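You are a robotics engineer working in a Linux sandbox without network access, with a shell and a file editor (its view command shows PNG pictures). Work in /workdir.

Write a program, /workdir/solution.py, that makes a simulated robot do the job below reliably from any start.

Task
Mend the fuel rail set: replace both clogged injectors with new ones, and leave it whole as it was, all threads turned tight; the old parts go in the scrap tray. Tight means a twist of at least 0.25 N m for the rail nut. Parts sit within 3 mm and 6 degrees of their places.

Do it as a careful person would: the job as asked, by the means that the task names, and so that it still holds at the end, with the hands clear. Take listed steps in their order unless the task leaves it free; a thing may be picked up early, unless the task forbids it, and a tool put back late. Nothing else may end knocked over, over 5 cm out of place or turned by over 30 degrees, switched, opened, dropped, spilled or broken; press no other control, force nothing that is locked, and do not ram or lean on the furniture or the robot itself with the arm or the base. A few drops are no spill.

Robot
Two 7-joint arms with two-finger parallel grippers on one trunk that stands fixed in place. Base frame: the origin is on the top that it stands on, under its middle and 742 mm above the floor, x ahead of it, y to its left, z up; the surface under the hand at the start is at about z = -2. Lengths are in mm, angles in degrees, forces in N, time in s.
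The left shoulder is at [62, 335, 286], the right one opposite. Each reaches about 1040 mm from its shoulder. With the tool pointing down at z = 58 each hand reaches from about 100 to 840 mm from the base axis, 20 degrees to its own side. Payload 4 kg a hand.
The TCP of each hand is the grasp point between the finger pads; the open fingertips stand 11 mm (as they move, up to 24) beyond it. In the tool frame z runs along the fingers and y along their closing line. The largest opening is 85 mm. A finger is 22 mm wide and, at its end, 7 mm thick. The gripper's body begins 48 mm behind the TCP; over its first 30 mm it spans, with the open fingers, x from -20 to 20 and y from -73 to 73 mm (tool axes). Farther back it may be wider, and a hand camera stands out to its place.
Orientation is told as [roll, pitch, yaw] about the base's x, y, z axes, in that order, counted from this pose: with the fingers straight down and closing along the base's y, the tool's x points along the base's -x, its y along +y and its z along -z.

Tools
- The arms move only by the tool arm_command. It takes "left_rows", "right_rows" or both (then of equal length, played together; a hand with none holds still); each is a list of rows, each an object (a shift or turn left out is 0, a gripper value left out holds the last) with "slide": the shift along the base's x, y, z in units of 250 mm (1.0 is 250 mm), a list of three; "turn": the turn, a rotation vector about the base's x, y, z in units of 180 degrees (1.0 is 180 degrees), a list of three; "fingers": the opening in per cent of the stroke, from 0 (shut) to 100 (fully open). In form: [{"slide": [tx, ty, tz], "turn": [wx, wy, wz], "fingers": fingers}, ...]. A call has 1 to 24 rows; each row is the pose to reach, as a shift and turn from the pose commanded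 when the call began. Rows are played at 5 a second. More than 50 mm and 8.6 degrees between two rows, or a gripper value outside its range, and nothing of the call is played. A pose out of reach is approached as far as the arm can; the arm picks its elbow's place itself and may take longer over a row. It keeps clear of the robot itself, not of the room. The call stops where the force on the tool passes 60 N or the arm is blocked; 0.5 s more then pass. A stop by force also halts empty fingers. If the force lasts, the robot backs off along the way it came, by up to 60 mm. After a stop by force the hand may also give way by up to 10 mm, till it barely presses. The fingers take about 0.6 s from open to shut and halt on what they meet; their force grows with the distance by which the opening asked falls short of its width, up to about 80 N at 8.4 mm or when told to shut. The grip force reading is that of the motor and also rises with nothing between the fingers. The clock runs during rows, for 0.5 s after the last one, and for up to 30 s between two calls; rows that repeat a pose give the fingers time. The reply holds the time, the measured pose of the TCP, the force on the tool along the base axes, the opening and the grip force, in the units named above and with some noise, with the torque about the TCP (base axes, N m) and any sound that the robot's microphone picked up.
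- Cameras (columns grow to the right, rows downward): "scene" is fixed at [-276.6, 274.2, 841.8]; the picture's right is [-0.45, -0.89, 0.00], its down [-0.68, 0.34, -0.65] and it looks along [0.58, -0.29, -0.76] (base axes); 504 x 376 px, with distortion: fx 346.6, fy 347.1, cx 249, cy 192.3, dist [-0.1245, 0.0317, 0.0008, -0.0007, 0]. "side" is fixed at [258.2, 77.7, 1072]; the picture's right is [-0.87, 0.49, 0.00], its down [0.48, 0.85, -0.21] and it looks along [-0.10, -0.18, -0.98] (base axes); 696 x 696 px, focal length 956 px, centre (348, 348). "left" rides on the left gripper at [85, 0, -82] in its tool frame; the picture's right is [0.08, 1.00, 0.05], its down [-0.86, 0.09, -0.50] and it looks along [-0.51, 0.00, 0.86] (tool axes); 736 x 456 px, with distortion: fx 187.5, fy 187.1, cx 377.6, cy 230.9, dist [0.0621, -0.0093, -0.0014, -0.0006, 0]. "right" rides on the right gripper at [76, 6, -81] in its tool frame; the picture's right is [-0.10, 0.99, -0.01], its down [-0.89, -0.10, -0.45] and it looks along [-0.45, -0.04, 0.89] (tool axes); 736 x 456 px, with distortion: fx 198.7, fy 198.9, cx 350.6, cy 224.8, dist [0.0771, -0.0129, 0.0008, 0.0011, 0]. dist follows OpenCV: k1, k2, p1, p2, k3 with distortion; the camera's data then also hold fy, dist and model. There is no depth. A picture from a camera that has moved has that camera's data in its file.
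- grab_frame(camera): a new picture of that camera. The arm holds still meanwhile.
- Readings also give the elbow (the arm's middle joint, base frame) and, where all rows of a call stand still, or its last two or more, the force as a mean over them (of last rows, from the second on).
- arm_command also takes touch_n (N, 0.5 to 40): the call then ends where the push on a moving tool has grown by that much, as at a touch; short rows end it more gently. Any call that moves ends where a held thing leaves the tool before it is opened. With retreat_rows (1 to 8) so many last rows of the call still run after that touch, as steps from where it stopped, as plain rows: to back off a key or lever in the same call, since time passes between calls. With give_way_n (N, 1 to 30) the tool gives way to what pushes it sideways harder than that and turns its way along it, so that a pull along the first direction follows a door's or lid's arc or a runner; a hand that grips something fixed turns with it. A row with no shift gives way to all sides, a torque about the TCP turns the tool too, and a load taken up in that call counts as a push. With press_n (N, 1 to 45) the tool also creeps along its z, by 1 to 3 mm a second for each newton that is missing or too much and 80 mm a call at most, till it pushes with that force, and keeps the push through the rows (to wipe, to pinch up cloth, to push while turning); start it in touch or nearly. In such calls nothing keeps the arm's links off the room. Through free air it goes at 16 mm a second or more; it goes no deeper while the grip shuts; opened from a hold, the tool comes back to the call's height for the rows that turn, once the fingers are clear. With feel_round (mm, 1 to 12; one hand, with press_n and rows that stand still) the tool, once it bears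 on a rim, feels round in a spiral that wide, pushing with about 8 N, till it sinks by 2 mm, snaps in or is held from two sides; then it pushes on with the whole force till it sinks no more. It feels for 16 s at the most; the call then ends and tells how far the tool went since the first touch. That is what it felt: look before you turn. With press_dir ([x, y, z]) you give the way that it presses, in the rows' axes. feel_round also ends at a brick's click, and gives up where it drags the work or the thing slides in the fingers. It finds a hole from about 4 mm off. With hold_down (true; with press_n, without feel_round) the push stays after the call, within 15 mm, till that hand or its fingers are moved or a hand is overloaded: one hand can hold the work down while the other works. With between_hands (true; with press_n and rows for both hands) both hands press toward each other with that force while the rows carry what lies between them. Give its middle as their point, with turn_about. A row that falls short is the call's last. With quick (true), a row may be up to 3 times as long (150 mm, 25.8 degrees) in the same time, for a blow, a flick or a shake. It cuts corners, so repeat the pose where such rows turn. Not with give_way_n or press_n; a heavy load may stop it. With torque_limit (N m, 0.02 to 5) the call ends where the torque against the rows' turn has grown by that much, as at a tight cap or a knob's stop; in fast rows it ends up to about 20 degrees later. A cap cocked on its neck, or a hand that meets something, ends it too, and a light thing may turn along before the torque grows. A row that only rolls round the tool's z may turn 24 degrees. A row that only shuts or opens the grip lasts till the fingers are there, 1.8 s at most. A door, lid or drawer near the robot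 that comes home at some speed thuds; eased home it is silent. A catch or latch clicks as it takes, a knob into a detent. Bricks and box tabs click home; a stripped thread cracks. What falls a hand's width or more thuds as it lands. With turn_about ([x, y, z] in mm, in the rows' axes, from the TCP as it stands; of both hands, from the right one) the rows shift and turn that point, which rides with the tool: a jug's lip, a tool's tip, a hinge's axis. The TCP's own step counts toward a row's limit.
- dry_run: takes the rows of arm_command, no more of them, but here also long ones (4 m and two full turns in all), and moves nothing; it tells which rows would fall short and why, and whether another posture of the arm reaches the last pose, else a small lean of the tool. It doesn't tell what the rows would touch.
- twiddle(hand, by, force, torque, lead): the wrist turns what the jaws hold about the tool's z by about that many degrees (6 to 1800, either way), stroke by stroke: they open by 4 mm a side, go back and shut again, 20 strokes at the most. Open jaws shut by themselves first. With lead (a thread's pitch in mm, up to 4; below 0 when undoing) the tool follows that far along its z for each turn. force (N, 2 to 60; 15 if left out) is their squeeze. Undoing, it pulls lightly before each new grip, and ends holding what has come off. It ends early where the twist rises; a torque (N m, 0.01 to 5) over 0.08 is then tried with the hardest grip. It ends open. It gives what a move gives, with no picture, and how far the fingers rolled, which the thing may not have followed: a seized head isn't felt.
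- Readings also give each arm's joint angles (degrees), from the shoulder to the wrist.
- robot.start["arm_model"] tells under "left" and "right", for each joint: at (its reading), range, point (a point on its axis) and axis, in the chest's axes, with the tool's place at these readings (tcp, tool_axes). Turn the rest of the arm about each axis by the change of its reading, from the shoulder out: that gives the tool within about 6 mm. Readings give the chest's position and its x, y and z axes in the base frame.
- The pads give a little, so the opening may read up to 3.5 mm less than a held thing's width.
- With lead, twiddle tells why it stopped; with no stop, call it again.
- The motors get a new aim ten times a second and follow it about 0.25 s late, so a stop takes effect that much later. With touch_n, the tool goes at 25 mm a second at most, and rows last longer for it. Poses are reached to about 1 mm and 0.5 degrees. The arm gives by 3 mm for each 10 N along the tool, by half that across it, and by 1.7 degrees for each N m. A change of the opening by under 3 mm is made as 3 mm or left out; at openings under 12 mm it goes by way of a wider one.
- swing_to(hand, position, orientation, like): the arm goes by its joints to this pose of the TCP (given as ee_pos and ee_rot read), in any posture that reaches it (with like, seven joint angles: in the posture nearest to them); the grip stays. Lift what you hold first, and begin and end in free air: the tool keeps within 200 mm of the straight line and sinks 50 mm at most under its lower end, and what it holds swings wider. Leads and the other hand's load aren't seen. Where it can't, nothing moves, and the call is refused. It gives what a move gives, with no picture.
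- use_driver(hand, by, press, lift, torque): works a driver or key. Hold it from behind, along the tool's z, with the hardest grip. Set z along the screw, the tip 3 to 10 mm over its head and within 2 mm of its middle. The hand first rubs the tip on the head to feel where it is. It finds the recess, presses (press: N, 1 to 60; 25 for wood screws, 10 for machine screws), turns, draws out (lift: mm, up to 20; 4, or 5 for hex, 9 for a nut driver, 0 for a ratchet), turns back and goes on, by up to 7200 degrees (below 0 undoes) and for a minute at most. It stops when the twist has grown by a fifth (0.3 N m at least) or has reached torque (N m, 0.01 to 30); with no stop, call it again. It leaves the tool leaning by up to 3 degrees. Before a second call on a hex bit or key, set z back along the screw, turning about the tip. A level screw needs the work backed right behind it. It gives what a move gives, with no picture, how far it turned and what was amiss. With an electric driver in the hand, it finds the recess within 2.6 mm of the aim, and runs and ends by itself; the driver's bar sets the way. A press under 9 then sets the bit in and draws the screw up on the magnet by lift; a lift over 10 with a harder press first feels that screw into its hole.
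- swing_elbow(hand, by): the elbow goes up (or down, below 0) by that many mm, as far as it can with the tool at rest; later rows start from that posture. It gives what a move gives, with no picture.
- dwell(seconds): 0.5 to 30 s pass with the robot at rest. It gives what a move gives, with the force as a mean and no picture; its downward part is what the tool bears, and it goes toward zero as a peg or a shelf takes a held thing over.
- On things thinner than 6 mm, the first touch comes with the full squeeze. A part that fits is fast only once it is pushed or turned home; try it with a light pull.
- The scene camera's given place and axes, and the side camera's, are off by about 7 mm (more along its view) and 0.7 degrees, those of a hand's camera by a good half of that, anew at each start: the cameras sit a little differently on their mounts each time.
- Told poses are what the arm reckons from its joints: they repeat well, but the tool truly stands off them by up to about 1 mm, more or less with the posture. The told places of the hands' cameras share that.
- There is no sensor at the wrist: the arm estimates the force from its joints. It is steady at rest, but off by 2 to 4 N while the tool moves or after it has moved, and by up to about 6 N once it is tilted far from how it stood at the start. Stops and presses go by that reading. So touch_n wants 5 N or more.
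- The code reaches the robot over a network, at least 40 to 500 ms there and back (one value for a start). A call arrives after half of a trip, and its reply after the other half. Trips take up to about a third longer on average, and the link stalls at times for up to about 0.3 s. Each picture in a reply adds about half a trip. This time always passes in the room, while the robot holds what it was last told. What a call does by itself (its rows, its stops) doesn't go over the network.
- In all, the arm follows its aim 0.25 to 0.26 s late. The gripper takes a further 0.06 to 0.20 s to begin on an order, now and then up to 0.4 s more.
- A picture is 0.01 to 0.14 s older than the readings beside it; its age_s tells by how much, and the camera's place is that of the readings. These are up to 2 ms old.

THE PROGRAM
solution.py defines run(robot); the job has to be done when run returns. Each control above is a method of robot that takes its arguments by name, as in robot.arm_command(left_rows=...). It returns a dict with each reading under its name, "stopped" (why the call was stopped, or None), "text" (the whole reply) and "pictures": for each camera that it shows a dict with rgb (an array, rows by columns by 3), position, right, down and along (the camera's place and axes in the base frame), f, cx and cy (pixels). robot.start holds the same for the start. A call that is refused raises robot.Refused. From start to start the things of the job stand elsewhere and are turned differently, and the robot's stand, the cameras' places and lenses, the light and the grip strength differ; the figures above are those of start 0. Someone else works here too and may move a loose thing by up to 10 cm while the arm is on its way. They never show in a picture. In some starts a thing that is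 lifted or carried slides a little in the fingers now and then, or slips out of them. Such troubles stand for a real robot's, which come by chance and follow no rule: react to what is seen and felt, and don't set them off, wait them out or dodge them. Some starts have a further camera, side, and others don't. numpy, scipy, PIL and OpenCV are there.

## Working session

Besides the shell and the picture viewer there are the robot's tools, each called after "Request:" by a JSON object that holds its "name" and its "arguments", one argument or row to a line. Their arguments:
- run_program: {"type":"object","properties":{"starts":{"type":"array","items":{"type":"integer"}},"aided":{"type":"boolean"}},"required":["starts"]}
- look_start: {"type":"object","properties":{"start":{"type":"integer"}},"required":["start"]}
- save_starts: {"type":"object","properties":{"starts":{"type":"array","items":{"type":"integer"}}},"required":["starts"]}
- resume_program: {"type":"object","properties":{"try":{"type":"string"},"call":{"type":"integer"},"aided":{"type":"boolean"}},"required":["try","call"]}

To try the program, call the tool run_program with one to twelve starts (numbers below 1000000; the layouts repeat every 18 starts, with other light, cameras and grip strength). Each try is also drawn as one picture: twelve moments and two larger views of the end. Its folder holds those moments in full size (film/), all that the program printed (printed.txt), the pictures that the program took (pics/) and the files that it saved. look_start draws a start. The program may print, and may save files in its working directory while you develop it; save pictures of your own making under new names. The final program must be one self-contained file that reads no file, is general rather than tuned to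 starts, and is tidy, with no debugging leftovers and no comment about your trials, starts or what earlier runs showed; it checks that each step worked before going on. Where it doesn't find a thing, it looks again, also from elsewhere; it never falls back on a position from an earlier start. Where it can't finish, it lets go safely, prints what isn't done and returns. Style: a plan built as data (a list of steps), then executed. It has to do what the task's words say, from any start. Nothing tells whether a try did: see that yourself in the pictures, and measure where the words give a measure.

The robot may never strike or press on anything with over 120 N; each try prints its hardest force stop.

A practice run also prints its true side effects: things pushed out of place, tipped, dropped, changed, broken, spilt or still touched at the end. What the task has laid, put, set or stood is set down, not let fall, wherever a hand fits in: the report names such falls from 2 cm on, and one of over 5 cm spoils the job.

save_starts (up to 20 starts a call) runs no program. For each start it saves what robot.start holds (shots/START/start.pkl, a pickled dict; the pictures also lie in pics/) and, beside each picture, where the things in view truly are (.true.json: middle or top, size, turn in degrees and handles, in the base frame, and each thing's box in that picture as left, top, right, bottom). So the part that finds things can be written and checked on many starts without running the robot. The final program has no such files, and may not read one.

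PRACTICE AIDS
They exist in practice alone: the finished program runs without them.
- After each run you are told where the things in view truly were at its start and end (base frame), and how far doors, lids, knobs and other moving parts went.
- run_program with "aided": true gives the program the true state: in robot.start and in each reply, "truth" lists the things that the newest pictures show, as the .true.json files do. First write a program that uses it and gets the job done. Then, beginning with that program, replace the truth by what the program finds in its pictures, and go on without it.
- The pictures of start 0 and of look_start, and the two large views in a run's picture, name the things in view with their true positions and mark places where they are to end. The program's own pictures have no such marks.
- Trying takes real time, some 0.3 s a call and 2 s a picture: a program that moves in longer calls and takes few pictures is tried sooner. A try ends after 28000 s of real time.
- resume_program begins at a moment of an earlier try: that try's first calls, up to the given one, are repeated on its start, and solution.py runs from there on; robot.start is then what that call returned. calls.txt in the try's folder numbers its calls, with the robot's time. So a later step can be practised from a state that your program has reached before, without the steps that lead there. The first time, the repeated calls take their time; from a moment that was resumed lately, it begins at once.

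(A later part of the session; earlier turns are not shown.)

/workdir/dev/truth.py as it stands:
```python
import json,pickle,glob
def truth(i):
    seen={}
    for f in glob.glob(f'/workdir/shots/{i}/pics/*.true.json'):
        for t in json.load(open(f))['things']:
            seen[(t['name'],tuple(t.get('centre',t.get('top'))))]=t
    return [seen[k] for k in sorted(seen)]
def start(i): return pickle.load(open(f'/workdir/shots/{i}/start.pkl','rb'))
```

```bash
cd /workdir/dev && cat src/i_steps.py
```

```text
# ---------------------------------------------------------------- the steps

PITCH, STROKE, SHORT_STROKE = 1.25, 260, 19
STROKES = [(STROKE, 0)] + [(span, way * (STROKE - span) / 2) for span in (170, 130, 90) for way in (-1, 0, 1)]
TIGHT, TWIST_ERROR, AMPLE_TWIST, TWIST_LIMIT = 0.25, 0.02, 0.4, 0.6
PUSH_LIMIT = 50.0
FAR_TRAY = 14.0

# Where an injector may go in the tray: how far off its middle, how high, and at what cost. The last is on the other.
TRAY_SPOTS = (-24, 5, 0), (24, 5, 0), (-36, 5, 1), (36, 5, 1), (0, 5, 1.5), (0, 38, 9)


def ring_offsets(*radii):
    return [(0, 0, 0)] + [turn(Z * way) @ (radius, 0, 0) for radius in radii for way in (0, 180, 60, 240, 120, 300)]


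def find_everything(worker):
    views = worker.survey(SURVEY)
    try:
        worker.bench = Bench(views)
    except Trouble:
        worker.bench = Bench(worker.survey(WIDER_SURVEY))


def choose_stroke(worker, nut):
    """The hand that can best turn a nut on its stud, the heading in the middle of its stroke, and the stroke's span."""
    options = []
    for hand, (span, middle) in itertools.product(worker.hands, STROKES):
        middle += heading(nut.pose.at - hand.shoulder)
        poses = [nut.top_grasp(middle + angle, upright(nut.pose.at + rise * Z)).tool
                 for rise in (0, 38) for angle in np.linspace(-span, span, 14) / 2]
        cost = (STROKE - span) / 40 + hand.reach_to(nut.pose.at) / 300
        options.append((cost, hand, poses, nut.top_width + PLAY, middle, span))
    hand, _, _, middle, span = worker.choose(options, [nut, worker.bench.rail], ample=6)
    return hand, middle, span


def look_at_nut(worker, hand, nut, middle, stroke):
    """Finds a nut on its stud from three sides, ends above it where the stroke begins, and returns the views."""
    worker.go(hand, from_above(nut.pose.at + 55 * Z, middle), OPEN)
    views = [hand.look()]
    for angle in (stroke / 2, -stroke):
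        hand.roll(angle)
        hand.move(hand.aim)
        views.append(hand.look())
    pose, match = nut.find(views, nut.middle(), 0, worker.bench.table)
    if match < GOOD_MATCH - 0.1 or pose.axes[2, 2] < 0.7:
        worker.locate(nut)
        nut.mounted = nut.home is None or norm(nut.pose.at - nut.home.at) < 15
        raise Trouble("the nut is not seen on its stud")
    nut.pose = pose
    return views


def grip_nut(worker, hand, nut, higher=0.0):
    grasp = nut.top_grasp(heading(hand.aim.axes[:, 0]), nut.pose.moved(higher * Z))
    hand.set_gap(grasp.width + PLAY)
    worker.close_on(hand, nut, grasp)


def regrip_nut(hand, angle):
    """Lets go of a nut, rolls the hand and grips it again."""
    width = hand.gap
    hand.set_gap(width + PLAY)
    hand.roll(angle)
    hand.set_gap(0)
    if abs(hand.gap - width) > 3.5:
        raise Trouble("the nut is no longer between the fingers")


def unscrew(worker, number):
    bench, nut = worker.bench, worker.bench.nuts[number]
    hand, middle, span = choose_stroke(worker, nut)
    views = look_at_nut(worker, hand, nut, middle, span)
    bench.fit_to_ear(views, number)
    grip_nut(worker, hand, nut)
    grip = nut.top_grasp(0, upright(ORIGIN)).tool.inverse()
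    for _ in range(0, 12 * 360, span):
        before = hand.pose @ grip
        if hand.roll(span, span / 360 * PITCH):
            raise Trouble("the nut does not turn")
        nut.pose = hand.pose @ grip
        if nut.pose.at[2] > bench.studs[number][2] + 4 and not hand.is_held_down():
            break
        regrip_nut(hand, -span)
    else:
        raise Trouble("the nut does not come off")
    hand.feel(-8 * Z)
    nut.pose = hand.pose @ grip
    nut.home = nut.pose.moved((before.at - nut.pose.at) * (0.5, 0.5, 0))
    worker.lift(hand, nut, Grasp(hand.pose, hand.gap), 25)


def put_aside(worker, thing):
    worker.park(worker.fetch(thing), [thing.taker])


def take_off_nut(worker, number):
    nut = worker.bench.nuts[number]
    if nut.mounted:
        unscrew(worker, number)
    put_aside(worker, nut)


def reach_for(worker, thing, cost_of):
    """Brings a hand above a thing on the set, and returns it with its grasp. An arm pulls best close in."""
    costs = {hand: cost_of(hand) + max(0, hand.reach_to(thing.pose.at) - 430) / 12 for hand in worker.hands}
    options = [(costs[hand] + grasp.cost, hand, [grasp.tool], grasp.width + PLAY, grasp)
               for hand in worker.hands for grasp in thing.grasps(worker.bench.table)]
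    hand, _, gap, grasp = worker.choose(options, [thing])
    worker.go(hand, grasp.tool.backed(45), gap)
    return hand, grasp


def take_off_rail(worker):
    bench, rail = worker.bench, worker.bench.rail
    if rail.mounted:
        bench.fit_to_studs()
        hand, grasp = reach_for(worker, rail, lambda hand: hand.reach_to(bench.tray.at) / 1000)
        worker.close_on(hand, rail, grasp)
        worker.lift(hand, rail, grasp)
    put_aside(worker, rail)


def choose_tray_place(worker, hand, injector, grip):
    """A tool pose that lays an injector in the tray, and its cost; the flatter, the better."""
    tray, gap, options = worker.bench.tray, (hand.gap if hand.held else injector.top_width) + PLAY, []
    for tilt, way, roll in itertools.product((62, 52, 40, 27, 15), range(0, 360, 30), range(0, 360, 45)):
        ahead, across = (turn(Z * way) @ tray.axes).T[:2]
        tool = from_above(ORIGIN, heading(ahead) + roll).turned(across * -tilt)
        middle, lowest = injector.middle(tool @ grip), np.vstack(injector.parts(tool @ grip))[:, 2].min()
        cost = (middle[2] - lowest) / 6 + tilt / 100 + 0.5 * abs(tool.axes[2, 1])
        beside = unit(np.cross(Z, (tool @ grip).axes[:, 2]))
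        for aside, height, extra in TRAY_SPOTS:
            placed = tool.moved(tray.at + aside * beside - middle * (1, 1, 0) + (height - lowest) * Z)
            poses = [placed, placed.moved(40 * Z), placed.backed(35)]
            options.append((cost + extra, hand, poses, gap, cost))
    _, (tool, *_), _, cost = worker.choose(options, least=4, ample=12)
    return tool, cost + strain(hand.side, tool)


def tray_cost(worker, hand, injector, grip):
    try:
        cost = choose_tray_place(worker, hand, injector, grip)[1]
    except NoRoom:
        return FAR_TRAY
    worker.tried.pop()
    return min(cost, FAR_TRAY)


def pull_injector(worker, injector):
    grip = injector.top_grasp(0, upright(ORIGIN)).tool.inverse()
    costs = {hand: tray_cost(worker, hand, injector, grip) + FAR_TRAY * (hand is injector.taker)
             for hand in worker.hands}
    hand, grasp = reach_for(worker, injector, costs.get)
    if Injector(injector.pose, injector.scale).overlap([hand.look()]) > 0.3:
        raise Trouble("the injector that was taken for clogged looks good")
    worker.close_on(hand, injector, grasp)
    worker.lift(hand, injector, grasp)


def pick_up_clogged(worker, injector):
    """Takes up a fallen clogged injector and returns the hand; None if it lies in the tray and cannot be gripped."""
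    for _ in range(4):
        try:
            return worker.pick_up(injector, lambda hand, *_: hand.reach_to(worker.bench.tray.at) / 200)
        except Trouble as trouble:
            if injector.lost or not worker.bench.is_in_tray(injector):
                raise
            print(f"Trouble in the scrap tray: {trouble}.")
            worker.draw_back()
    return None


def lay_in_tray(worker, injector):
    bench = worker.bench
    hand = worker.holder_of(injector) or pick_up_clogged(worker, injector)
    if hand is None:
        print("Not done: a clogged injector has fallen into the tray and could not be laid down anew.")
        return
    if tray_cost(worker, hand, injector, hand.grip) >= FAR_TRAY:
        worker.park(hand, worker.hands)
        hand = worker.pick_up(injector, lambda other, *_: FAR_TRAY * (other is hand))
    worker.look_at_tray([hand])
    tool = choose_tray_place(worker, hand, injector, hand.grip)[0]
    worker.go(hand, tool.moved(60 * Z))
    hand.move(tool.moved(20 * Z))
    hand.feel((bench.table + 3 - hand.aim(np.vstack(hand.load))[:, 2].min()) * Z)
    if hand.pose.at[2] > tool.at[2] + 12:
        raise Trouble("the injector did not come down in the tray")
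    worker.let_go(hand)
    others = [part for other in bench.seated if other is not injector for part in other.parts()]
    views = [view.without(others) for view in worker.look_at_tray([hand])]
    pose, match = injector.find(views, injector.middle(), 50, bench.table)
    if match > FAINT_MATCH:
        injector.pose = pose
    if not bench.is_in_tray(injector):
        injector.lost = True
        raise Trouble("the injector does not lie in the tray")


def check_scrapped(worker, injector):
    """Looks whether an injector still lies as it was laid in the tray; if not, it can't be told from a fallen one."""
    worker.look_at_tray(worker.hands)
    laid = injector.pose
    worker.locate(injector)
    shift = norm(injector.middle() - injector.middle(laid))
    injector.scrapped = shift < 6 and angle_between(injector.pose.axes[:, 2], laid.axes[:, 2]) < 20


def scrap_injector(worker, number):
    *earlier, injector = (worker.bench.seated[seat] for seat in worker.bench.clogged_seats[:number + 1])
    if injector.mounted:
        pull_injector(worker, injector)
    for one, other in itertools.permutations((injector, *earlier), 2):
        if one.lost and other.scrapped:
            check_scrapped(worker, other)
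    for one in (injector, *earlier):
        if not one.scrapped:
            lay_in_tray(worker, one)
            one.scrapped = True


def snap_in(worker, hand):
    """Presses the held injector home in its seat and lets go of it."""
    hand.snapped = False
    worker.lower_home(hand, 19, 6, ring_offsets(2.2, 4.2), 15)
    hand.press(PUSH_LIMIT)
    if not hand.snapped:
        raise Trouble("the injector does not snap into its seat")
    injector = hand.leave()
    injector.pose, injector.mounted = injector.home, True
    worker.let_go(hand)


def look_at_seat(worker, injector):
    """Finds a seated injector's pose from straight above, where its connector stands out."""
    middle, options = injector.middle(), []
    for hand, facing, height in itertools.product(worker.hands, range(0, 360, 20), (120, 150, 190)):
        tool = from_above(ORIGIN, facing)
        tool = tool.moved(middle + height * Z - tool(hand.mount.at))
        shift, vector = hand.aim.way_to(tool)
        options.append((height / 60 + norm(shift) / 300 + norm(vector) / 300, hand, [tool], OPEN))
    hand, (tool,), _ = worker.choose(options, least=10, ample=25)
    worker.go(hand, tool, OPEN)
    views = [hand.look()]
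    turned = [injector.home.turned(Z * yaw) for yaw in range(0, 360, 10)]
    pose = max(turned, key=lambda pose: injector.overlap(views, pose))
    x = align(views, lambda x: injector.outlines(pose.nudged((x[0], x[1], 0, 0, 0, x[2])))[:1], (3, 3, 15))[0]
    if injector.overlap(views, pose.nudged((x[0], x[1], 0, 0, 0, x[2]))) < 0.5:
        raise Trouble("the new injector is not seen in its seat")
    injector.pose = pose.turned(Z * x[2])


def fit_new_injector(worker, number):
    """Puts a new injector in, and again as long as its connector does not point like the others."""
    bench = worker.bench
    injector = bench.spares[number]
    injector.home = bench.seated[bench.clogged_seats[number]].home
    for slack in (3.0, 3.5, 4.0, 5.0):
        if not injector.mounted:
            snap_in(worker, worker.fetch(injector))
        look_at_seat(worker, injector)
        if abs(injector.pose.way_to(injector.home)[1][2]) < slack:
            return
        hand, grasp = reach_for(worker, injector, lambda hand: norm(hand.aim.at - injector.pose.at) / 300)
        worker.close_on(hand, injector, grasp)
        worker.lift(hand, injector, grasp, 18)
    raise Trouble("the injector's connector does not point the right way")


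def put_back_rail(worker):
    rail = worker.bench.rail
    if not rail.mounted:
        hand = worker.fetch(rail)
        worker.lower_home(hand, 22, 6, ring_offsets(1.6) + [(0, 0, 0.6), (0, 0, -0.6)] + ring_offsets(3.2), 15)
        hand.snapped = False
        hand.press(20)
        if not hand.is_at(hand.tool_for_load(rail.home), 4.5):
            raise Trouble("the rail is not down on its posts")
        rail.mounted = True
        worker.let_go(hand)


def start_nut(worker, nut):
    """Sets a nut on its stud and turns it until the thread holds it."""
    hand = worker.fetch(nut)
    worker.lower_home(hand, 10, 2, ring_offsets(1.6, 3.0))
    nut.mounted = True
    hand.leave()
    hand.roll(-120, -PITCH / 3, torque_limit=TWIST_LIMIT)
    worker.let_go(hand)


def turn_down(worker, hand, nut, span, height):
    """Turns a nut down from this height, to the twist limit or past the turns it needs."""
    grip_nut(worker, hand, nut, 3)
    grip, lowest = hand.pose.inverse() @ nut.pose, hand.aim.at[2] - max(height, 0)
    for _ in range(0, int(max(height + 0.5, 2) / PITCH * 360), span):
        if hand.roll(-span, max(-span / 360 * PITCH, lowest - hand.aim.at[2]), torque_limit=TWIST_LIMIT):
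            break
        regrip_nut(hand, span)
    nut.pose = hand.pose @ grip
    worker.let_go(hand)


def tighten(worker, hand, nut, span):
    """Tightens a nut in short strokes until the twist is ample or the wrist is at its end; returns the greatest."""
    grip_nut(worker, hand, nut, 3)
    twist = 0.0
    for angle in [2, 4, 8] + [SHORT_STROKE] * (span // SHORT_STROKE - 1):
        twist = max(twist, hand.twist_met(-angle))
        if twist >= AMPLE_TWIST:
            break
    worker.let_go(hand)
    return twist


def screw_on_nut(worker, number):
    """Turns a nut down in rounds, until a round with the hardest grip no longer sinks it, and measures its twist."""
    nut, seat, last = worker.bench.nuts[number], worker.bench.studs[number][2], np.inf
    if not nut.mounted:
        start_nut(worker, nut)
    hand, middle, span = choose_stroke(worker, nut)
    look_at_nut(worker, hand, nut, middle, -span)
    while nut.pose.at[2] < last - 0.9:
        last = nut.pose.at[2]
        turn_down(worker, hand, nut, span, last - seat)
        look_at_nut(worker, hand, nut, middle, -span)
    if nut.pose.at[2] > seat + 3.5:
        unscrew(worker, number)
        raise Trouble("the nut does not go down on the rail")
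    nut.twist = tighten(worker, hand, nut, span)
    print(f"A rail nut has taken a twist of {nut.twist:.2f} N m.")


def clear_hands(worker):
    """Sets down whatever is still held and brings both hands to rest."""
    for hand in sorted(worker.hands, key=lambda hand: bool(hand.held)):
        if hand.held:
            worker.park(hand, [hand])
        worker.send_to_rest(hand)


PLAN = [("find the set, the tray and the new injectors", find_everything),
        ("take off the first rail nut", take_off_nut, 0),
        ("take off the second rail nut", take_off_nut, 1),
        ("take off the rail", take_off_rail),
        ("scrap the first clogged injector", scrap_injector, 0),
        ("scrap the second clogged injector", scrap_injector, 1),
        ("fit the first new injector", fit_new_injector, 0),
        ("fit the second new injector", fit_new_injector, 1),
        ("put the rail back", put_back_rail),
        ("screw the first rail nut on tight", screw_on_nut, 0),
        ("screw the second rail nut on tight", screw_on_nut, 1),
        ("bring the hands clear", clear_hands)]
ATTEMPTS = 8


def carry_out(worker, title, step, *arguments):
    """Tries a step until it has worked, and tells whether it has. Each step takes up from the state that it finds."""
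    worker.tried.clear()
    for _ in range(ATTEMPTS):
        try:
            step(worker, *arguments)
            return True
        except worker.troubles as trouble:
            print(f"Trouble in the step '{title}': {trouble}.")
            with contextlib.suppress(*worker.troubles):
                worker.draw_back()
    return False


def run(robot):
    worker = Worker(robot)
    for number, step in enumerate(PLAN):
        if not carry_out(worker, *step):
            carry_out(worker, *PLAN[-1])
            print("Not done: " + "; ".join(title for title, *_ in PLAN[number:-1] or [step]) + ".")
            return
    if min(nut.twist for nut in worker.bench.nuts) < TIGHT + TWIST_ERROR:
        print("Not done: the pads slip on a rail nut before it is surely tight.")
    else:
        print("The fuel rail set is mended.")
```

```bash
cd /workdir/dev && cat src/e_hands.py
```

```text
# ---------------------------------------------------------------- the hands

FREE_ROOM = 25.0
PLAY = 12.0
TOUCH = 10.0
GIVE = 0.3
BOWS = 0, -35, 35, -70, 70, -110, 110, -160, 160


def true_camera_shift(view):
    """How far a hand camera truly is off its told place, found from where it sees the open fingers.

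    The view is given in the tool frame, and so is the shift.
    """
    h, t = OPEN / 2, fingertip(OPEN)
    edges = [(np.multiply(a, (1, side, 1)), np.multiply(b, (1, side, 1)), side) for side in (-1, 1)
             for a, b in (((-11, h, t - 30), (-11, h, t - 4)), ((-6.5, h, t), (7.5, h, t)))]
    points = np.vstack([np.linspace(a, b, 10) for a, b, _ in edges])
    along = np.repeat([unit(b - a) * side for a, b, side in edges], 10, axis=0)
    normals = unit(view.project(points + along) - view.project(points))[:, ::-1] * (1, -1)
    across = np.arange(-14, 14.1, 0.7)
    shifts = box(across, across, np.arange(-14, 14.1, 2)) @ axes_from(view.camera.at, Y).T
    pixels, light = view.project(points - shifts[:, None]), np.log(view.tint("light") + 20)
    contrast = np.clip(sample(light, pixels + normals) - sample(light, pixels - normals), -0.6, 0.6).mean(1)
    shift = shifts[contrast.argmax()]
    for _ in range(3):
        seen = find_edges(view, "dark", view.project(points - shift), normals, 2)[0]
        shift = least_squares(lambda d: ((view.project(points - d) - seen) * normals).sum(1), shift,
                              loss="soft_l1", f_scale=0.3).x
    return shift


class Hand:
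    """One arm with its gripper and camera. `readings` is shared by both hands."""

    def __init__(self, robot, name, readings):
        self.robot, self.name, self.readings = robot, name, readings
        self.side = 1 if name == "left" else -1
        self.shoulder = SHOULDER * (1, self.side, 1)
        self.rest = from_above((370, 540 * self.side, 380), 60 * self.side)
        self.aim = self.pose
        self.mount = self.pose.inverse() @ camera_of(robot.start["pictures"][name])
        self.correction = upright(ORIGIN)
        self.held, self.grasp, self.held_gap, self.snapped = None, None, 0.0, False
        self.grip = self.first_grip = self.grip_bias = None
        self.random = np.random.default_rng(0)

    def read(self, what):
        return np.array(self.readings[f"{self.name}_{what}"], float)

    @property
    def pose(self):
        rotation = Rotation.from_euler("xyz", self.read("ee_rot"), degrees=True)
        return Pose(self.read("ee_pos"), rotation.as_matrix() @ DOWN)

    @property
    def gap(self):
        return float(self.read("finger_gap"))

    @property
    def push(self):
        """The force with which the tool pushes down; below 0 it pulls."""
        return self.read("contact_force")[2]

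    @property
    def load(self):
        """The parts of what is held, in the tool frame."""
        return self.held.parts(self.grip) if self.held else []

    def reach_to(self, point):
        return norm((point - self.shoulder)[:2])

    def heard(self, sound):
        return any(line.startswith("heard") and sound in line for line in self.readings["text"].splitlines())

    def arm_parts(self, tool=None):
        """The arm's links as they stand, or as they would with the tool at a pose."""
        elbow = elbow_for(self.side, tool) if tool else self.read("elbow")
        return [rod(self.shoulder, elbow, 62), rod(elbow, (tool or self.pose).backed(HAND_LENGTH).at, 55)]

    def parts(self, tool=None):
        return self.arm_parts(tool) + (tool or self.pose).place(gripper_parts(self.gap) + WRIST_PARTS + self.load)

    def gauge(self, obstacles, gap=None):
        """A function that tells how much room the arm and its load would have with the tool at a pose."""
        points = hand_points(round(gap or self.gap))
        points = np.vstack([points, wireframe(self.load, 15)]) if self.held else points

        def room(tool, solid=obstacles):
            forearm = np.linspace(elbow_for(self.side, tool), tool.backed(HAND_LENGTH).at, 8)
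            return solid.clearance(tool(points), solid.clearance(forearm, 105) - 50)

        return room

    def take_picture(self):
        return self.robot.grab_frame(camera=self.name)["pictures"][self.name]

    def calibrate(self, pictures):
        """Sets the camera's place right by pictures from several poses, in whose mean only the fingers stay sharp."""
        mean = dict(pictures[0], rgb=np.mean([picture["rgb"] for picture in pictures], axis=0))
        self.correction = upright(true_camera_shift(View(mean, self.mount)) @ self.mount.axes)

    def look(self, picture=None):
        """The view of a picture from its camera, or else of a new one."""
        picture = picture or self.take_picture()
        view = View(picture, camera_of(picture) @ self.correction)
        return view.without((camera_of(picture) @ self.mount.inverse()).place(gripper_parts(self.gap)))

    def take(self, thing, grasp):
        """Notes that the fingers have shut on a thing, which brings it to their middle."""
        self.held, self.grasp, self.held_gap = thing, grasp, self.gap
        self.grip = (grasp.tool.inverse() @ thing.pose).moved(grasp.tool.local(self.pose.at) * (-1, 0, -1))
        if grasp.hold == "top":
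            self.know_grip(self.grip, self.look())

    def see_grip(self, view):
        return self.held.fit_in_hand([view.seen_from(self.pose)], self.first_grip)

    def know_grip(self, grip, view):
        """Takes a measure of the grip, and notes by how much the hand's own view is off it."""
        self.grip = self.first_grip = grip
        self.grip_bias = self.see_grip(view).inverse() @ grip

    def check_grip(self):
        """Looks how far a thing held by its top has slid in the fingers, and tells whether it is still held so."""
        if abs(self.gap - self.held_gap) > 2.5:
            self.grasp.hold = "awkward"
        if self.grasp.hold == "top":
            self.grip = self.see_grip(self.look()) @ self.grip_bias
        return self.grasp.hold == "top"

    def tool_for_load(self, pose):
        """The tool pose that brings the held thing to a pose."""
        return pose @ self.grip.inverse()

    def leave(self):
        """Notes that the held thing stays where it is now."""
        thing, self.held = self.held, None
        thing.pose = self.pose @ self.grip
        return thing

    def rows(self, poses):
        """The rows for poses, with turns that run on smoothly past half a revolution."""
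        rows, last = [], ORIGIN
        for shift, vector in map(self.aim.way_to, poses):
            last = min(vector, vector - 360 * unit(vector), key=lambda v: norm(v - last))
            rows.append({"slide": (shift / 250).tolist(), "turn": (last / 180).tolist()})
        return rows

    def note(self, reply, aim=None):
        """Takes in the reply to a call that moved this arm."""
        self.readings.update(reply)
        self.aim = self.pose if aim is None or reply["stopped"] else aim
        self.snapped = self.heard("snap") or self.snapped and not self.heard("pop")
        if self.held and (self.gap < self.held_gap / 2 or "left the tool" in reply["text"]):
            thing = self.leave()
            thing.lost = True
            raise Trouble(f"the {thing.name} slipped out of the {self.name} hand")

    def command(self, rows, **options):
        """Plays rows and tells whether they were stopped."""
        aim = self.aim.moved(np.multiply(rows[-1].get("slide", ORIGIN), 250))
        aim = aim.turned(np.multiply(rows[-1].get("turn", ORIGIN), 180))
        self.note(self.robot.arm_command(**{f"{self.name}_rows": rows}, **options), aim)
        if "out of reach" in self.readings["text"]:
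            self.aim = self.pose
            raise Trouble(f"the {self.name} arm cannot reach its place")
        return bool(self.readings["stopped"])

    def set_gap(self, gap):
        self.command([{"fingers": float(np.clip(gap / 85 * 100, 0, 100))}])

    def is_at(self, pose, slack):
        shift, vector = self.pose.way_to(pose)
        return norm(shift) < slack and norm(vector) < slack * 0.6

    def follow(self, poses):
        """Goes through poses in free air and comes to rest at the last."""
        poses = [*poses, poses[-1]]
        for first in range(0, len(poses), 24):
            if self.command(self.rows(poses[first:first + 24])):
                raise Trouble(f"the {self.name} arm was stopped on its way")
        if not self.is_at(poses[-1], 2.0):
            self.command([{}, {}])
        if not self.is_at(poses[-1], 8.0):
            raise Trouble(f"the {self.name} arm did not get to its place")

    def line(self, goal, step, start=None):
        start = start or self.aim
        shift, vector = start.way_to(goal)
        count = int(max(norm(shift) / step, norm(vector) / 8)) + 1
        return [start.moved(shift * k / count).turned(vector * k / count) for k in range(1, count + 1)]

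    def move(self, goal, step=30):
        self.follow(self.line(goal, step))

    def settle(self, goal):
        """Goes to a pose and corrects what the readings show to be left over."""
        for slack in (0.4, 0.8, 1.0):
            if self.is_at(goal, slack):
                break
            self.aim = self.pose
            self.move(goal)

    def shift(self, vector, step=30, **options):
        """Shifts the aim, in touch with things or not, and tells whether that was stopped."""
        return self.command(self.rows(self.line(self.aim.moved(vector), step)), **options)

    def feel(self, vector, force=TOUCH):
        """Shifts slowly and tells whether that ended at a touch. A touch counts once it is felt twice."""
        end, way, first_touch = self.aim.at + vector, unit(vector), None
        while self.shift(vector, max(2.0, norm(vector) / 23), touch_n=force):
            vector = way * ((end - self.aim.at) @ way)
            if vector @ way < GIVE * force + 1 or first_touch is not None and norm(self.aim.at - first_touch) < 1:
                return True
            first_touch = self.aim.at
        return False

    def ease_off(self):
        """Stops pushing down or pulling up."""
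        self.shift((self.pose.at - self.aim.at) * Z)

    def press(self, force):
        """Pushes down until a snap is heard, the force is reached or the tool is driven aside, and eases off."""
        for _ in range(18):
            is_over = self.snapped or self.push >= force or norm((self.pose.at - self.aim.at)[:2]) > 5
            if is_over or self.shift(-np.clip((force - self.push) / 10, 0.7, 2) * Z):
                break
        self.ease_off()

    def is_held_down(self):
        """Tells by a light pull whether what the fingers grip is fast."""
        height = self.pose.at[2]
        self.shift(4 * Z)
        rise = self.pose.at[2] - height
        self.shift(-4 * Z)
        return rise < 2.5

    def roll(self, angle, rise=0.0, step=11, **options):
        """Turns the upright tool about the vertical, and tells whether that was stopped."""
        count = int(abs(angle) / step) + 1
        axis = -self.aim.axes[:, 2]
        return self.command([{"turn": (axis * angle * k / count / 180).tolist(),
                              "slide": [0, 0, rise * k / count / 250]}
                             for k in range(1, count + 1)], **options)

    def twist_met(self, angle):
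        """Turns what lies between the fingers with the hardest grip, lets go, and tells the twist that this freed."""
        self.set_gap(0)
        self.roll(angle)
        twist = self.read("wrist_torque")[2]
        self.set_gap(self.gap + PLAY / 2)
        return twist - self.read("wrist_torque")[2]

    def can_bend_to(self, pose):
        joints = joints_for(self.side, pose)
        return all(JOINTS_POSSIBLE[k, 0] <= joints[k] <= JOINTS_POSSIBLE[k, 1] for k in (3, 5))

    def raised(self, pose, height):
        """The pose lifted toward a height, as far as the joints allow."""
        while pose.at[2] < height and self.can_bend_to(pose.moved(20 * Z)):
            pose = pose.moved(20 * Z)
        return pose

    def drawn_clear(self, pose, room):
        """The pose drawn back until it has room round it, as far as the joints allow."""
        best, most = pose, room(pose)
        for backed in map(pose.backed, range(15, 160, 15)):
            if most >= FREE_ROOM or not self.can_bend_to(backed):
                break
            best, most = max((best, most), (backed, room(backed)), key=lambda pair: pair[1])
        return best

    def arc(self, first, last):
        """The tool poses by which the joints go straight from one posture to another."""
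        postures = np.linspace(first, last, int(abs(last - first).max() / 3) + 2)
        fine = [tool_for(self.side, joints) for joints in postures]
        steps = [max(norm(shift) / 40, norm(vector) / 7) for shift, vector in map(Pose.way_to, fine, fine[1:])]
        even_steps = np.linspace(0, sum(steps), int(sum(steps) + 1.99))
        shares = np.interp(even_steps, np.cumsum([0] + steps), np.linspace(0, 1, len(fine)))
        return [tool_for(self.side, first + (last - first) * share) for share in shares[1:]]

    def bowed(self, poses, bow):
        """The way on from the first of these poses to the last, with its middle bent aside by so much."""
        aside = bow * turn(Z * heading(poses[-1].at - poses[0].at)) @ Y
        shares = 1 - np.linspace(-1, 1, len(poses)) ** 4
        poses = [pose.moved(share * aside) for pose, share in zip(poses, shares)]
        return [pose for start, goal in zip(poses, poses[1:]) for pose in self.line(goal, 45, start)]

    def search(self, first, last, is_free):
        """A free route between postures, from trees of short moves grown at both ends; None if they do not meet."""
        def nearest(tree, joints):
            return min(tree, key=lambda path: norm((path[-1] - joints) * JOINT_LEVERS))

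        trees = [[first]], [[last]]
        for count in range(1200):
            target = self.random.uniform(*JOINTS_POSSIBLE.T)
            path = nearest(trees[count % 2], target)
            way = target - path[-1]
            path = path + [path[-1] + way * min(1, self.random.uniform(4, 25) / norm(way * JOINT_LEVERS))]
            if is_free(self.arc(*path[-2:])):
                trees[count % 2].append(path)
                rest = nearest(trees[1 - count % 2], path[-1])
                if is_free(self.arc(path[-1], rest[-1])):
                    path, route = (rest + path[::-1] if count % 2 else path + rest[::-1]), []
                    while len(path) > 1:
                        far = next((k for k in range(len(path) - 1, 1, -1) if is_free(self.arc(path[0], path[k]))), 1)
                        route, path = route + self.arc(path[0], path[far]), path[far:]
                    return route
        return None

    def plain_routes(self, start, goal):
        """Routes between two poses that rise, cross and sink, the lowest first; for a load also ones that bow aside."""
        for height in (0, 120, 180, 240, 320, 420):
            up, down = self.raised(start, height), self.raised(goal, height)
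            arc = [up] + self.arc(joints_for(self.side, up), joints_for(self.side, down))
            for bow in BOWS if self.held else BOWS[:1]:
                crossing = self.bowed(arc, bow)
                if not bow or all(map(self.can_bend_to, crossing)):
                    yield self.line(up, 40, start) + crossing + self.line(goal, 30, down)

    def routes(self, start, goal, room, parts, hazard):
        """Free routes between two poses, the safest first. They come close only to parts that are close at an end."""
        def is_free(route):
            return all(-120 < pose.at[0] < 720 and abs(pose.at[1]) < 660 and room(pose, kept_clear) >= 0
                       for pose in route[1::2] + route[::2])

        def risk(route):
            return hazard(np.array([self.held.middle(pose @ self.grip) for pose in route])).sum() if self.held else 0

        plain = sorted(self.plain_routes(start, goal), key=risk)
        solids = (Solid([part]) for part in parts)
        at_ends = np.array([min(FREE_ROOM, room(start, solid), room(goal, solid)) for solid in solids])
        for slack in (3, 13, 19):
            kept_clear = Solid(parts, np.maximum(at_ends - slack, min(at_ends.min() - 3, 12)))
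            yield from filter(is_free, plain)
            yield from filter(None, [self.search(joints_for(self.side, start), joints_for(self.side, goal), is_free)])

    def can_follow(self, poses):
        some = poses[::-(len(poses) // 24 + 1)][::-1]
        try:
            return "every row is in reach" in self.robot.dry_run(**{f"{self.name}_rows": self.rows(some)})["text"]
        except self.robot.Refused:
            return False

    def ease_posture(self):
        """Rolls the wrist back from beyond half a turn and brings the elbow up, which is where routes expect them."""
        wrist = self.read("joint angles")[6]
        if abs(wrist - joints_for(self.side, self.pose)[6]) > 260:
            self.roll(0.3 * wrist * self.side)
        for _ in range(3):
            if norm(self.read("elbow") - elbow_for(self.side, self.pose)) > 130:
                self.note(self.robot.swing_elbow(hand=self.name, by=400))

    def is_wound_up(self):
        """Tells whether an empty arm is in quite another posture than routes expect."""
        joints = self.read("joint angles")
        return not self.held and (abs(joints[0]) > 160 or abs(joints - joints_for(self.side, self.pose)).max() > 120)

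    def unwind(self):
        """At rest, goes by the joints to the posture that routes expect there, with the elbow out of the way."""
        joints = joints_for(self.side, self.rest)
        angles = Rotation.from_matrix(self.rest.axes @ DOWN).as_euler("xyz", degrees=True)
        if abs(self.read("joint angles") - joints).max() > 20:
            with contextlib.suppress(self.robot.Refused):
                self.note(self.robot.swing_to(hand=self.name, position=self.rest.at.tolist(),
                                              orientation=angles.tolist(), like=joints.tolist()))

    def travel(self, goal, obstacles, gap=None, hazard=None):
        """Goes to a pose, clear of the obstacles, and arrives with this opening."""
        room, present_room = self.gauge(obstacles, gap), self.gauge(obstacles)
        if room(goal) < -3:
            raise NoRoom(f"there is no room for the {self.name} hand at its place")
        way_out = self.drawn_clear(self.aim, lambda pose: min(room(pose), present_room(pose)))
        if way_out is not self.aim:
            self.move(way_out)
        if gap and abs(gap - self.gap) > 2:
            self.set_gap(gap)
        self.ease_posture()
        way_in, self.aim = self.drawn_clear(goal, room), self.pose
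        for route in self.routes(self.aim, way_in, room, obstacles.parts, hazard):
            route += self.line(goal, 25, way_in)
            if self.can_follow(route):
                self.follow(route)
                self.ease_posture()
                return
        raise NoRoom(f"the {self.name} arm finds no way to its place")
```

```bash
cd /workdir/dev && cat t101.py res.py; cat lg.sh; ls ../runs | tail -20
```

```text
from t99 import *
from truth import truth
R=sys.argv[1]
w,b,look,a,inj=prep(R,{'055_start186':'233_left','055_start180':'247_left'}[R])
r=[t for t in truth(R[-3:]) if t['name']=='fuel rail'][0]; n=[np.array(t['centre']) for t in truth(R[-3:]) if t['name']=='rail nut']
b.scale=norm((n[0]-n[1])[:2])/316; dz=r['centre'][2]-123*b.scale-b.table; b.frame=upright((*r['centre'][:2],b.table+dz),heading(b.frame.axes[:,0])); b.tray=b.tray.moved(dz*Z); print(dz,b.scale)
for t in b.things: t.scale=b.scale
if '186' in R: b.nuts[0].pose=upright((445,525,b.table)); b.nuts[1].pose=upright((521,-175,b.table)); b.rail.pose=upright((170,-200,b.table),-83); inj.pose=upright((330,-235,100))
else: b.nuts[0].pose=upright((420,474,b.table)); b.nuts[1].pose=upright((469,-275,b.table)); b.rail.pose=upright((470,-400,b.table),-140); inj.pose=upright((292,-315,100))
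a.scrapped=True
experiment(w,'e27.py','',"PLAN[:]=[('restore',restore),PLAN[5],PLAN[-1]]\nATTEMPTS=4")
"""rebuilds a worker offline from the pictures of a final-build run; writes resume experiments"""
from t64 import *
import os,base64,zlib,glob as _g
def setup(RUN):
    class Rb:
        class Refused(Exception): pass
        def dry_run(s,**k): return dict(text='every row is in reach')
    rb=Rb(); rb.start=pickle.load(open('/workdir/shots/%s/start.pkl'%RUN.split('start')[1],'rb')); w=Worker(rb)
    def pic(name):
        j=json.load(open(f'/workdir/runs/{RUN}/pics/{name}.json')); j['rgb']=cv2.imread(f'/workdir/runs/{RUN}/pics/{name}.png')[...,::-1]; return j
    views=[]
    for h in w.hands:
        ps=[pic(f.split('/')[-1][:-4]) for f in sorted(_g.glob(f'/workdir/runs/{RUN}/pics/*_{h.name}.png'))[:4]]; h.calibrate(ps)
        views+=[h.look(p).without(h.arm_parts(camera_of(p)@h.mount.inverse())+w.other(h).parts(None if h.side>0 or p is ps[0] else w.other(h).rest)+STAND_PARTS) for p in ps]
    w.bench=b=Bench(views); w.views=views
    def look(name,thing):
        h=w.hands[name.endswith('right')]; p=pic(name); tool=camera_of(p)@h.mount.inverse()
        v=h.look(p).without(h.arm_parts(tool)+w.other(h).parts(w.other(h).rest)+b.lookalikes(thing)); v.empty=v.without(w.surroundings(thing)).clear; v.tool=tool; v.name=name; return v
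    return w,b,look
def experiment(w,name,body,plan):
    blob=base64.b64encode(zlib.compress(pickle.dumps((w.bench,[h.correction for h in w.hands],[h.mount for h in w.hands]))))
    open(name,'w').write('''
import io,base64,zlib
class _U(_p.Unpickler):
    def find_class(s,m,n): return globals()[n] if m=='lib' else super().find_class(m,n)
def restore(w):
    w.bench,C,M=_U(io.BytesIO(zlib.decompress(base64.b64decode(%r)))).load(); b=w.bench
    for h,c,m in zip(w.hands,C,M): h.correction,h.mount=c,m
%s
_run2=run
def run(robot):
    for c in ('left','right'): robot.start.setdefault('pictures',{})[c]=robot.grab_frame(camera=c)['pictures'][c]
    _run2(robot)
%s
'''%(blob,body,plan))
#!/bin/bash
# lg.sh run from to : compact log lines between call numbers
awk -v a=$2 -v b=$3 '{n=substr($2,2)+0} n>=a && n<=b' /workdir/runs/$1/log.txt | sed 's/  */ /g; s/\[ /[/g; s/ \]/]/g; s/cpu.*//; s/stopped: //; s/^ *[0-9.]* //' | ( [ -z "$Q" ] && sed 's/ q \[[^]]*\]//' || cat ) | cut -c1-${W:-170}
049_start171
049_start172
049_start173
051_start162
053_start162
054_start163
055_start176
055_start177
055_start178
055_start179
055_start180
055_start181
055_start182
055_start183
055_start184
055_start185
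055_start186
055_start189
057_start186
058_start180
```

```bash
cd /workdir/dev && W=170 ./lg.sh 058_start180 0 400 | grep -v "dry_run\|grab" | head -120; ls ../runs/058_start180 | head -30
```

```text
#0 STEP restore
#0 STEP scrap the second clogged injector
#2 R follow<travel<travel [290.6 -314.7 148.4] [0.1 -0.3 -90.] g 84.8 F [0 0 1] T -0.15
#3 view 1 right look<look<look_at
#5 R follow<travel<travel [310.2 -327.7 132.4] [-0.2 0.1 -90.] g 84.8 F [0 2 1] T -0.07
#6 view 2 right look<look<look_at
#8 R follow<travel<travel [309.6 -326.4 132.7] [-0.1 0. 180.] g 84.8 F [0 1 0] T -0.09
#9 view 3 right look<look<look_at
#9 SEE injector find match 0.77 [309.5 -340.3 12.2] yaw 95.4 tilt 89.4 | err [-0.5 -0.3 1.2] yaw 90.0 tilt 90 
#11 R follow<travel<travel [291.6 -315.5 219.6] [-0.1 0. 180.] g 84.8 F [0 1 2] T -0.15
#12 view 4 right look<look<look_at
#14 R follow<travel<travel [292.6 -404.2 199.6] [-21.8 -12.3 152.6] g 84.8 F [-1 1 0] T -0.1
#15 view 5 right look<look<look_at
#15 SEE injector find match 0.80 [254.6 -273.9 16.4] yaw 105.1 tilt 90.0 | err [0.6 0.1 0.4] yaw 105.0 tilt 90 
#17 R follow<travel<travel [369.8 -539.2 380.4] [0. 0. 119.9] g 84.8 F [-1 2 1] T -0.04
#18 R unwind<send_to_rest<go [369.4 -540.4 380.1] [0. -0.1 119.8] g 84.8 F [0 0 2] T 0.0
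#20 L follow<travel<travel [348.6 -216.7 341.5] [-0.1 -0.1 132.] g 85.2 F [-2 1 2] T 0.13
#21 L follow<travel<travel [247.8 -277.1 87.1] [0. 0. 120.] g 85.2 F [-1 0 1] T 0.0
#22 view 6 left look<look<look_at
#24 L follow<travel<travel [248.5 -276.5 87.1] [0.2 0.1 -150.1] g 85.2 F [-3 -1 1] T 0.15
#25 view 7 left look<look<look_at
#25 SEE injector find match 0.69 [254. -273.2 16.5] yaw 105.4 tilt 89.9 | err [-0. 0.8 0.5] yaw 105.0 tilt 90 
#27 L follow<travel<travel [553.4 255.6 385.3] [-0.1 0. -132.] g 85.2 F [-3 0 2] T 0.09
#28 L follow<travel<travel [370.9 540.7 379.1] [-0.1 -0.2 -119.7] g 85.2 F [-1 1 2] T 0.1
#30 R follow<travel<travel [290.2 -316. 147.8] [0. -0.1 119.8] g 84.8 F [0 2 1] T -0.09
#31 view 8 right look<look<look_at
#32 R set_gap<travel<travel [290.3 -316. 147.6] [0. -0.1 120.1] g 0.0 F [-1 0 0] T -0.07
#34 R follow<travel<travel [254.2 -282.5 70.] [18.9 6.9 101.1] g 0.0 F [0 0 1] T -0.07
#35 R shift<feel<drag_out [254.5 -283.1 54.6] [18.8 6.9 101.1] g 0.0 F [0 1 3] T 0.12 stopped in row 12 (right hand): the force on the tool changed by as much as was aske
#36 R shift<feel<drag_out [254.7 -283.1 54.6] [18.8 6.9 101.1] g 0.0 F [0 2 2] T 0.15 stopped in row 3 (right hand): the force on the tool changed by as much as was asked
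#37 R shift<drag_out<choose [254.7 -283.3 54.5] [18.9 6.8 101.1] g 0.0 F [0 1 13] T 0.17
#38 R shift<drag_out<choose [276.8 -321.9 50.5] [18.8 6.9 101.1] g 0.0 F [0 2 0] T 0.14
#39 R follow<move<drag_out [276.6 -322. 75.5] [18.8 6.9 101.1] g 0.0 F [1 2 1] T -0.02
#39 PRINT Trouble in the scrap tray: the injector lay too cramped to be gripped.
#40 R set_gap<draw_back<pick_up_clogged [276.5 -322. 75.4] [18.8 6.9 101.1] g 6.0 F [1 2 1] T -0.04
#41 R shift<draw_back<pick_up_clogged [286. -316.4 103.6] [18.7 6.9 101.1] g 6.0 F [-1 0 2] T -0.07
#43 R follow<travel<travel [369.6 -540. 380.] [0.3 -0.2 120.] g 6.0 F [0 1 1] T -0.2
#45 L follow<travel<travel [359.2 -234.1 306.3] [-0.2 0.3 -147.1] g 85.2 F [-2 2 2] T 0.13
#46 L follow<travel<travel [258.6 -295. 86.8] [-0.2 -0.1 -150.] g 85.2 F [-3 1 2] T 0.14
#47 view 9 left look<look<look_at
#49 L follow<travel<travel [259.7 -296. 86.6] [0.1 0. 120.] g 85.2 F [-4 0 0] T 0.07
#50 view 10 left look<look<look_at
#50 SEE injector find match 0.52 [255. -268.3 6.6] yaw 99.6 tilt 86.4 | err [-3. 4.7 -8.4] yaw 100.0 tilt 90 
#52 L follow<travel<travel [261.1 -268.3 87.2] [0.1 0. 120.] g 85.2 F [-1 1 2] T 0.03
#53 view 11 left look<look<look_at
#55 L follow<travel<travel [261.6 -268.7 131.4] [0. 0.1 29.9] g 85.2 F [-2 1 1] T 0.09
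#56 view 12 left look<look<look_at
#56 SEE injector find match 0.57 [255.7 -267.3 8.6] yaw 102.6 tilt 82.8 | err [-2.3 5.7 -6.4] yaw 100.0 tilt 90 
#58 L follow<travel<travel [556.6 296.6 378.4] [-7.7 5.6 157.4] g 85.2 F [-1 0 0] T 0.24
#59 L follow<travel<travel [369.9 540. 380.3] [0. -0.2 -120.] g 85.2 F [-2 -2 1] T 0.06
#60 R set_gap<travel<travel [369.6 -539.9 379.9] [0.3 -0.2 120.] g 85.2 F [0 1 0] T -0.19
#62 R follow<travel<travel [290.4 -316.7 148.] [0. 0.1 90.2] g 85.2 F [0 1 0] T -0.12
#63 view 13 right look<look<look_at
#64 R set_gap<travel<travel [290.5 -316.7 147.9] [0. 0.1 90.2] g 0.0 F [0 0 -1] T -0.11
#66 R follow<travel<travel [268.5 -276.4 71.1] [18.8 6.8 101.2] g 0.0 F [-1 1 3] T 0.04
#67 R shift<feel<drag_out [269. -276.5 49.8] [18.8 6.8 101.2] g 0.0 F [0 0 3] T -0.09 stopped in row 15 (right hand): the force on the tool changed by as much as was aske
#68 R shift<feel<drag_out [269. -276.6 49.7] [18.8 6.8 101.2] g 0.0 F [1 1 2] T -0.07 stopped in row 4 (right hand): the force on the tool changed by as much as was asked
#69 R shift<drag_out<choose [269. -276.7 49.6] [18.9 6.7 101.2] g 0.0 F [1 1 12] T -0.06
#70 R shift<drag_out<choose [291.5 -314.9 45.7] [18.7 6.8 101.2] g 0.0 F [-1 2 0] T 0.01
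#71 R follow<move<drag_out [291.3 -315.1 70.4] [18.7 6.8 101.2] g 0.0 F [0 1 1] T -0.11
#71 PRINT Trouble in the scrap tray: the injector lay too cramped to be gripped.
#72 R set_gap<draw_back<pick_up_clogged [291.3 -315. 70.3] [18.7 6.8 101.2] g 6.0 F [0 1 1] T -0.11
#73 R shift<draw_back<pick_up_clogged [300.1 -310.4 98.6] [18.7 6.8 101.2] g 6.0 F [1 1 1] T -0.06
#75 R follow<travel<travel [370.4 -539.7 380.4] [-0.1 0. 119.8] g 6.0 F [0 1 0] T -0.07
#77 L follow<travel<travel [370.3 -225.2 307.] [-0.2 -0.1 158.7] g 85.2 F [-2 0 1] T 0.12
#78 L follow<travel<travel [273.3 -288.7 88.3] [0. 0.2 150.2] g 85.2 F [-1 0 3] T 0.05
#79 view 14 left look<look<look_at
#81 L follow<travel<travel [273.4 -288.7 88.2] [-0.2 0. 59.7] g 85.2 F [-2 1 1] T 0.05
#82 view 15 left look<look<look_at
#82 SEE injector find match 0.58 [256.4 -269. 6.9] yaw 99.9 tilt 90.4 | err [-0.6 4. -8.1] yaw 99.0 tilt 90 
#84 L follow<travel<travel [557.3 283.6 375.1] [0.5 -0.1 172.4] g 85.2 F [-3 1 3] T 0.02
#85 L follow<travel<travel [370.1 539.9 379.9] [0.4 -0.2 -119.8] g 85.2 F [-2 0 2] T 0.15
#86 R set_gap<travel<travel [370.5 -539.6 380.3] [-0.1 0. 119.8] g 85.2 F [-1 2 1] T -0.05
#88 R follow<travel<travel [289.4 -313. 147.2] [0.2 0.3 149.9] g 85.2 F [0 1 0] T -0.12
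#89 view 16 right look<look<look_at
#91 R follow<travel<travel [370.1 -539.7 380.3] [-0.1 -0.2 120.2] g 85.2 F [-1 1 0] T -0.23
#92 L set_gap<travel<travel [370.1 539.8 379.8] [0.4 -0.2 -119.8] g 0.0 F [-2 0 2] T 0.15
#94 L follow<travel<travel [343.4 -228.9 345.6] [17.7 5.1 110.7] g 0.0 F [-2 1 1] T 0.21
#95 L follow<travel<travel [269.4 -275. 69.4] [18.8 6.8 101.] g 0.0 F [-2 1 0] T 0.22
#96 L shift<feel<drag_out [269.7 -276.7 45.4] [18.8 7.2 101.1] g 0.0 F [-2 2 1] T 0.22 stopped in row 19 (left hand): the force on the tool changed by as much as was aske
#97 L shift<feel<drag_out [269.9 -277.1 45.4] [18.6 7.1 101.1] g 0.0 F [-2 0 0] T 0.22 stopped in row 6 (left hand): the force on the tool changed by as much as was asked
#98 L shift<drag_out<choose [270. -276.6 45.3] [18.8 6.8 101.1] g 0.0 F [-2 0 6] T 0.2
#99 L shift<drag_out<choose [292.1 -314.4 40.6] [18.8 6.5 101.1] g 0.0 F [-1 2 2] T 0.23
#100 L follow<move<drag_out [292.3 -314.8 66.4] [18.8 6.6 101.1] g 0.0 F [-3 2 1] T 0.1
#100 PRINT Trouble in the scrap tray: the injector lay too cramped to be gripped.
#101 L set_gap<draw_back<pick_up_clogged [292.4 -314.8 66.2] [18.8 6.6 101.1] g 6.0 F [-3 2 1] T 0.1
#102 L shift<draw_back<pick_up_clogged [301.2 -309.6 94.8] [18.8 6.6 101.1] g 6.0 F [-2 1 -1] T 0.03
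#103 L set_gap<travel<travel [301.1 -309.6 94.3] [18.8 6.6 101.1] g 85.2 F [-2 1 -1] T 0.03
#105 L follow<travel<travel [274.8 -288.4 86.9] [-0.3 0.1 89.7] g 85.2 F [-1 1 1] T 0.17
#106 view 17 left look<look<look_at
#108 L follow<travel<travel [274.5 -288.2 86.1] [0.4 0.1 -149.9] g 85.2 F [-2 1 2] T 0.22
#109 view 18 left look<look<look_at
#109 SEE injector find match 0.70 [259.3 -272.5 10.9] yaw -74.0 tilt 90.1 | err [0.3 0.5 -0.1] yaw -74.0 tilt 90 
#111 L follow<travel<travel [557.3 297.7 384.4] [-0.3 0. -130.9] g 85.2 F [-2 0 0] T 0.12
#112 L follow<travel<travel [368.9 540.2 379.4] [-0.1 0. -120.1] g 85.2 F [-2 -2 0] T 0.13
#114 R follow<travel<travel [290.1 -313.4 147.9] [0.2 -0.1 -179.9] g 85.2 F [-1 2 -1] T -0.11
#115 view 19 right look<look<look_at
#117 R follow<travel<travel [370.4 -540. 380.3] [-0.3 0. 119.9] g 85.2 F [-1 1 2] T -0.05
#118 L set_gap<travel<travel [368.9 540.1 379.4] [-0.1 0. -120.1] g 0.0 F [-2 -2 0] T 0.12
#120 L follow<travel<travel [333. -230.7 345.6] [17.7 5.2 110.9] g 0.0 F [-3 1 0] T 0.2
#121 L follow<travel<travel [257.9 -277. 70.9] [18.6 6.6 101.3] g 0.0 F [-2 2 1] T 0.33
#122 L shift<feel<drag_out [258.6 -277.3 45.3] [18.6 6.6 101.4] g 0.0 F [-4 1 1] T 0.31 stopped in row 19 (left hand): the force on the tool changed by as much as was ask
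#123 L shift<feel<drag_out [258.5 -277.4 45.3] [18.7 6.5 101.3] g 0.0 F [-3 1 2] T 0.21 stopped in row 6 (left hand): the force on the tool changed by as much as was aske
#124 L shift<drag_out<choose [258.8 -278.2 45.3] [18.6 6.8 101.4] g 0.0 F [-3 1 6] T 0.13
#125 L shift<drag_out<choose [280.5 -316.2 45.2] [18.7 6.7 101.3] g 0.0 F [-3 3 6] T 0.22
#126 L follow<move<drag_out [280.5 -316.2 66.2] [18.6 6.6 101.3] g 0.0 F [-4 2 0] T 0.2
#126 PRINT Trouble in the scrap tray: the injector lay too cramped to be gripped.
#127 L set_gap<draw_back<pick_up_clogged [280.6 -316.2 66.] [18.7 6.6 101.3] g 6.0 F [-4 2 0] T 0.2
#128 L shift<draw_back<pick_up_clogged [289.4 -310.7 94.5] [18.7 6.6 101.3] g 6.0 F [-1 1 0] T 0.14
#128 PRINT Not done: a clogged injector has fallen into the tray and could not be laid down anew.
#130 L follow<travel<travel [558.3 303.8 398.4] [6.9 -1.1 -167.7] g 6.0 F [-2 -1 2] T 0.14
#131 L follow<travel<travel [370.1 539.6 379.8] [0. 0. -120.] g 6.0 F [-4 1 4] T 0.17
#133 R follow<travel<travel [316. -345. 132.9] [0. -0.1 119.9] g 85.2 F [-1 -1 1] T -0.17
#134 view 20 right look<look<look_at
#136 R follow<travel<travel [316.4 -345.5 132.2] [0.2 0.1 -149.9] g 85.2 F [-1 0 0] T -0.06
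#137 view 21 right look<look<look_at
#137 SEE injector find match 0.77 [309. -339.2 15.4] yaw -92.8 tilt 88.9 | err [0. -1.2 4.4] yaw 89.0 tilt 90 
#139 R follow<travel<travel [290.3 -313.1 147.8] [-0.2 0.1 -150.1] g 85.2 F [0 1 1] T -0.09
#140 view 22 right look<look<look_at
#141 R set_gap<travel<travel [290.3 -313.1 147.7] [-0.2 0.1 -150.] g 28.8 F [0 1 1] T -0.1
calls.txt
film
film.png
log.txt
pics
printed.txt
solution.py
v001.pkl
v002.pkl
v003.pkl
v004.pkl
v005.pkl
v006.pkl
v007.pkl
v008.pkl
v009.pkl
v010.pkl
v011.pkl
v012.pkl
v013.pkl
v014.pkl
v015.pkl
v016.pkl
v017.pkl
v018.pkl
v019.pkl
v020.pkl
v021.pkl
v022.pkl
v023.pkl
```

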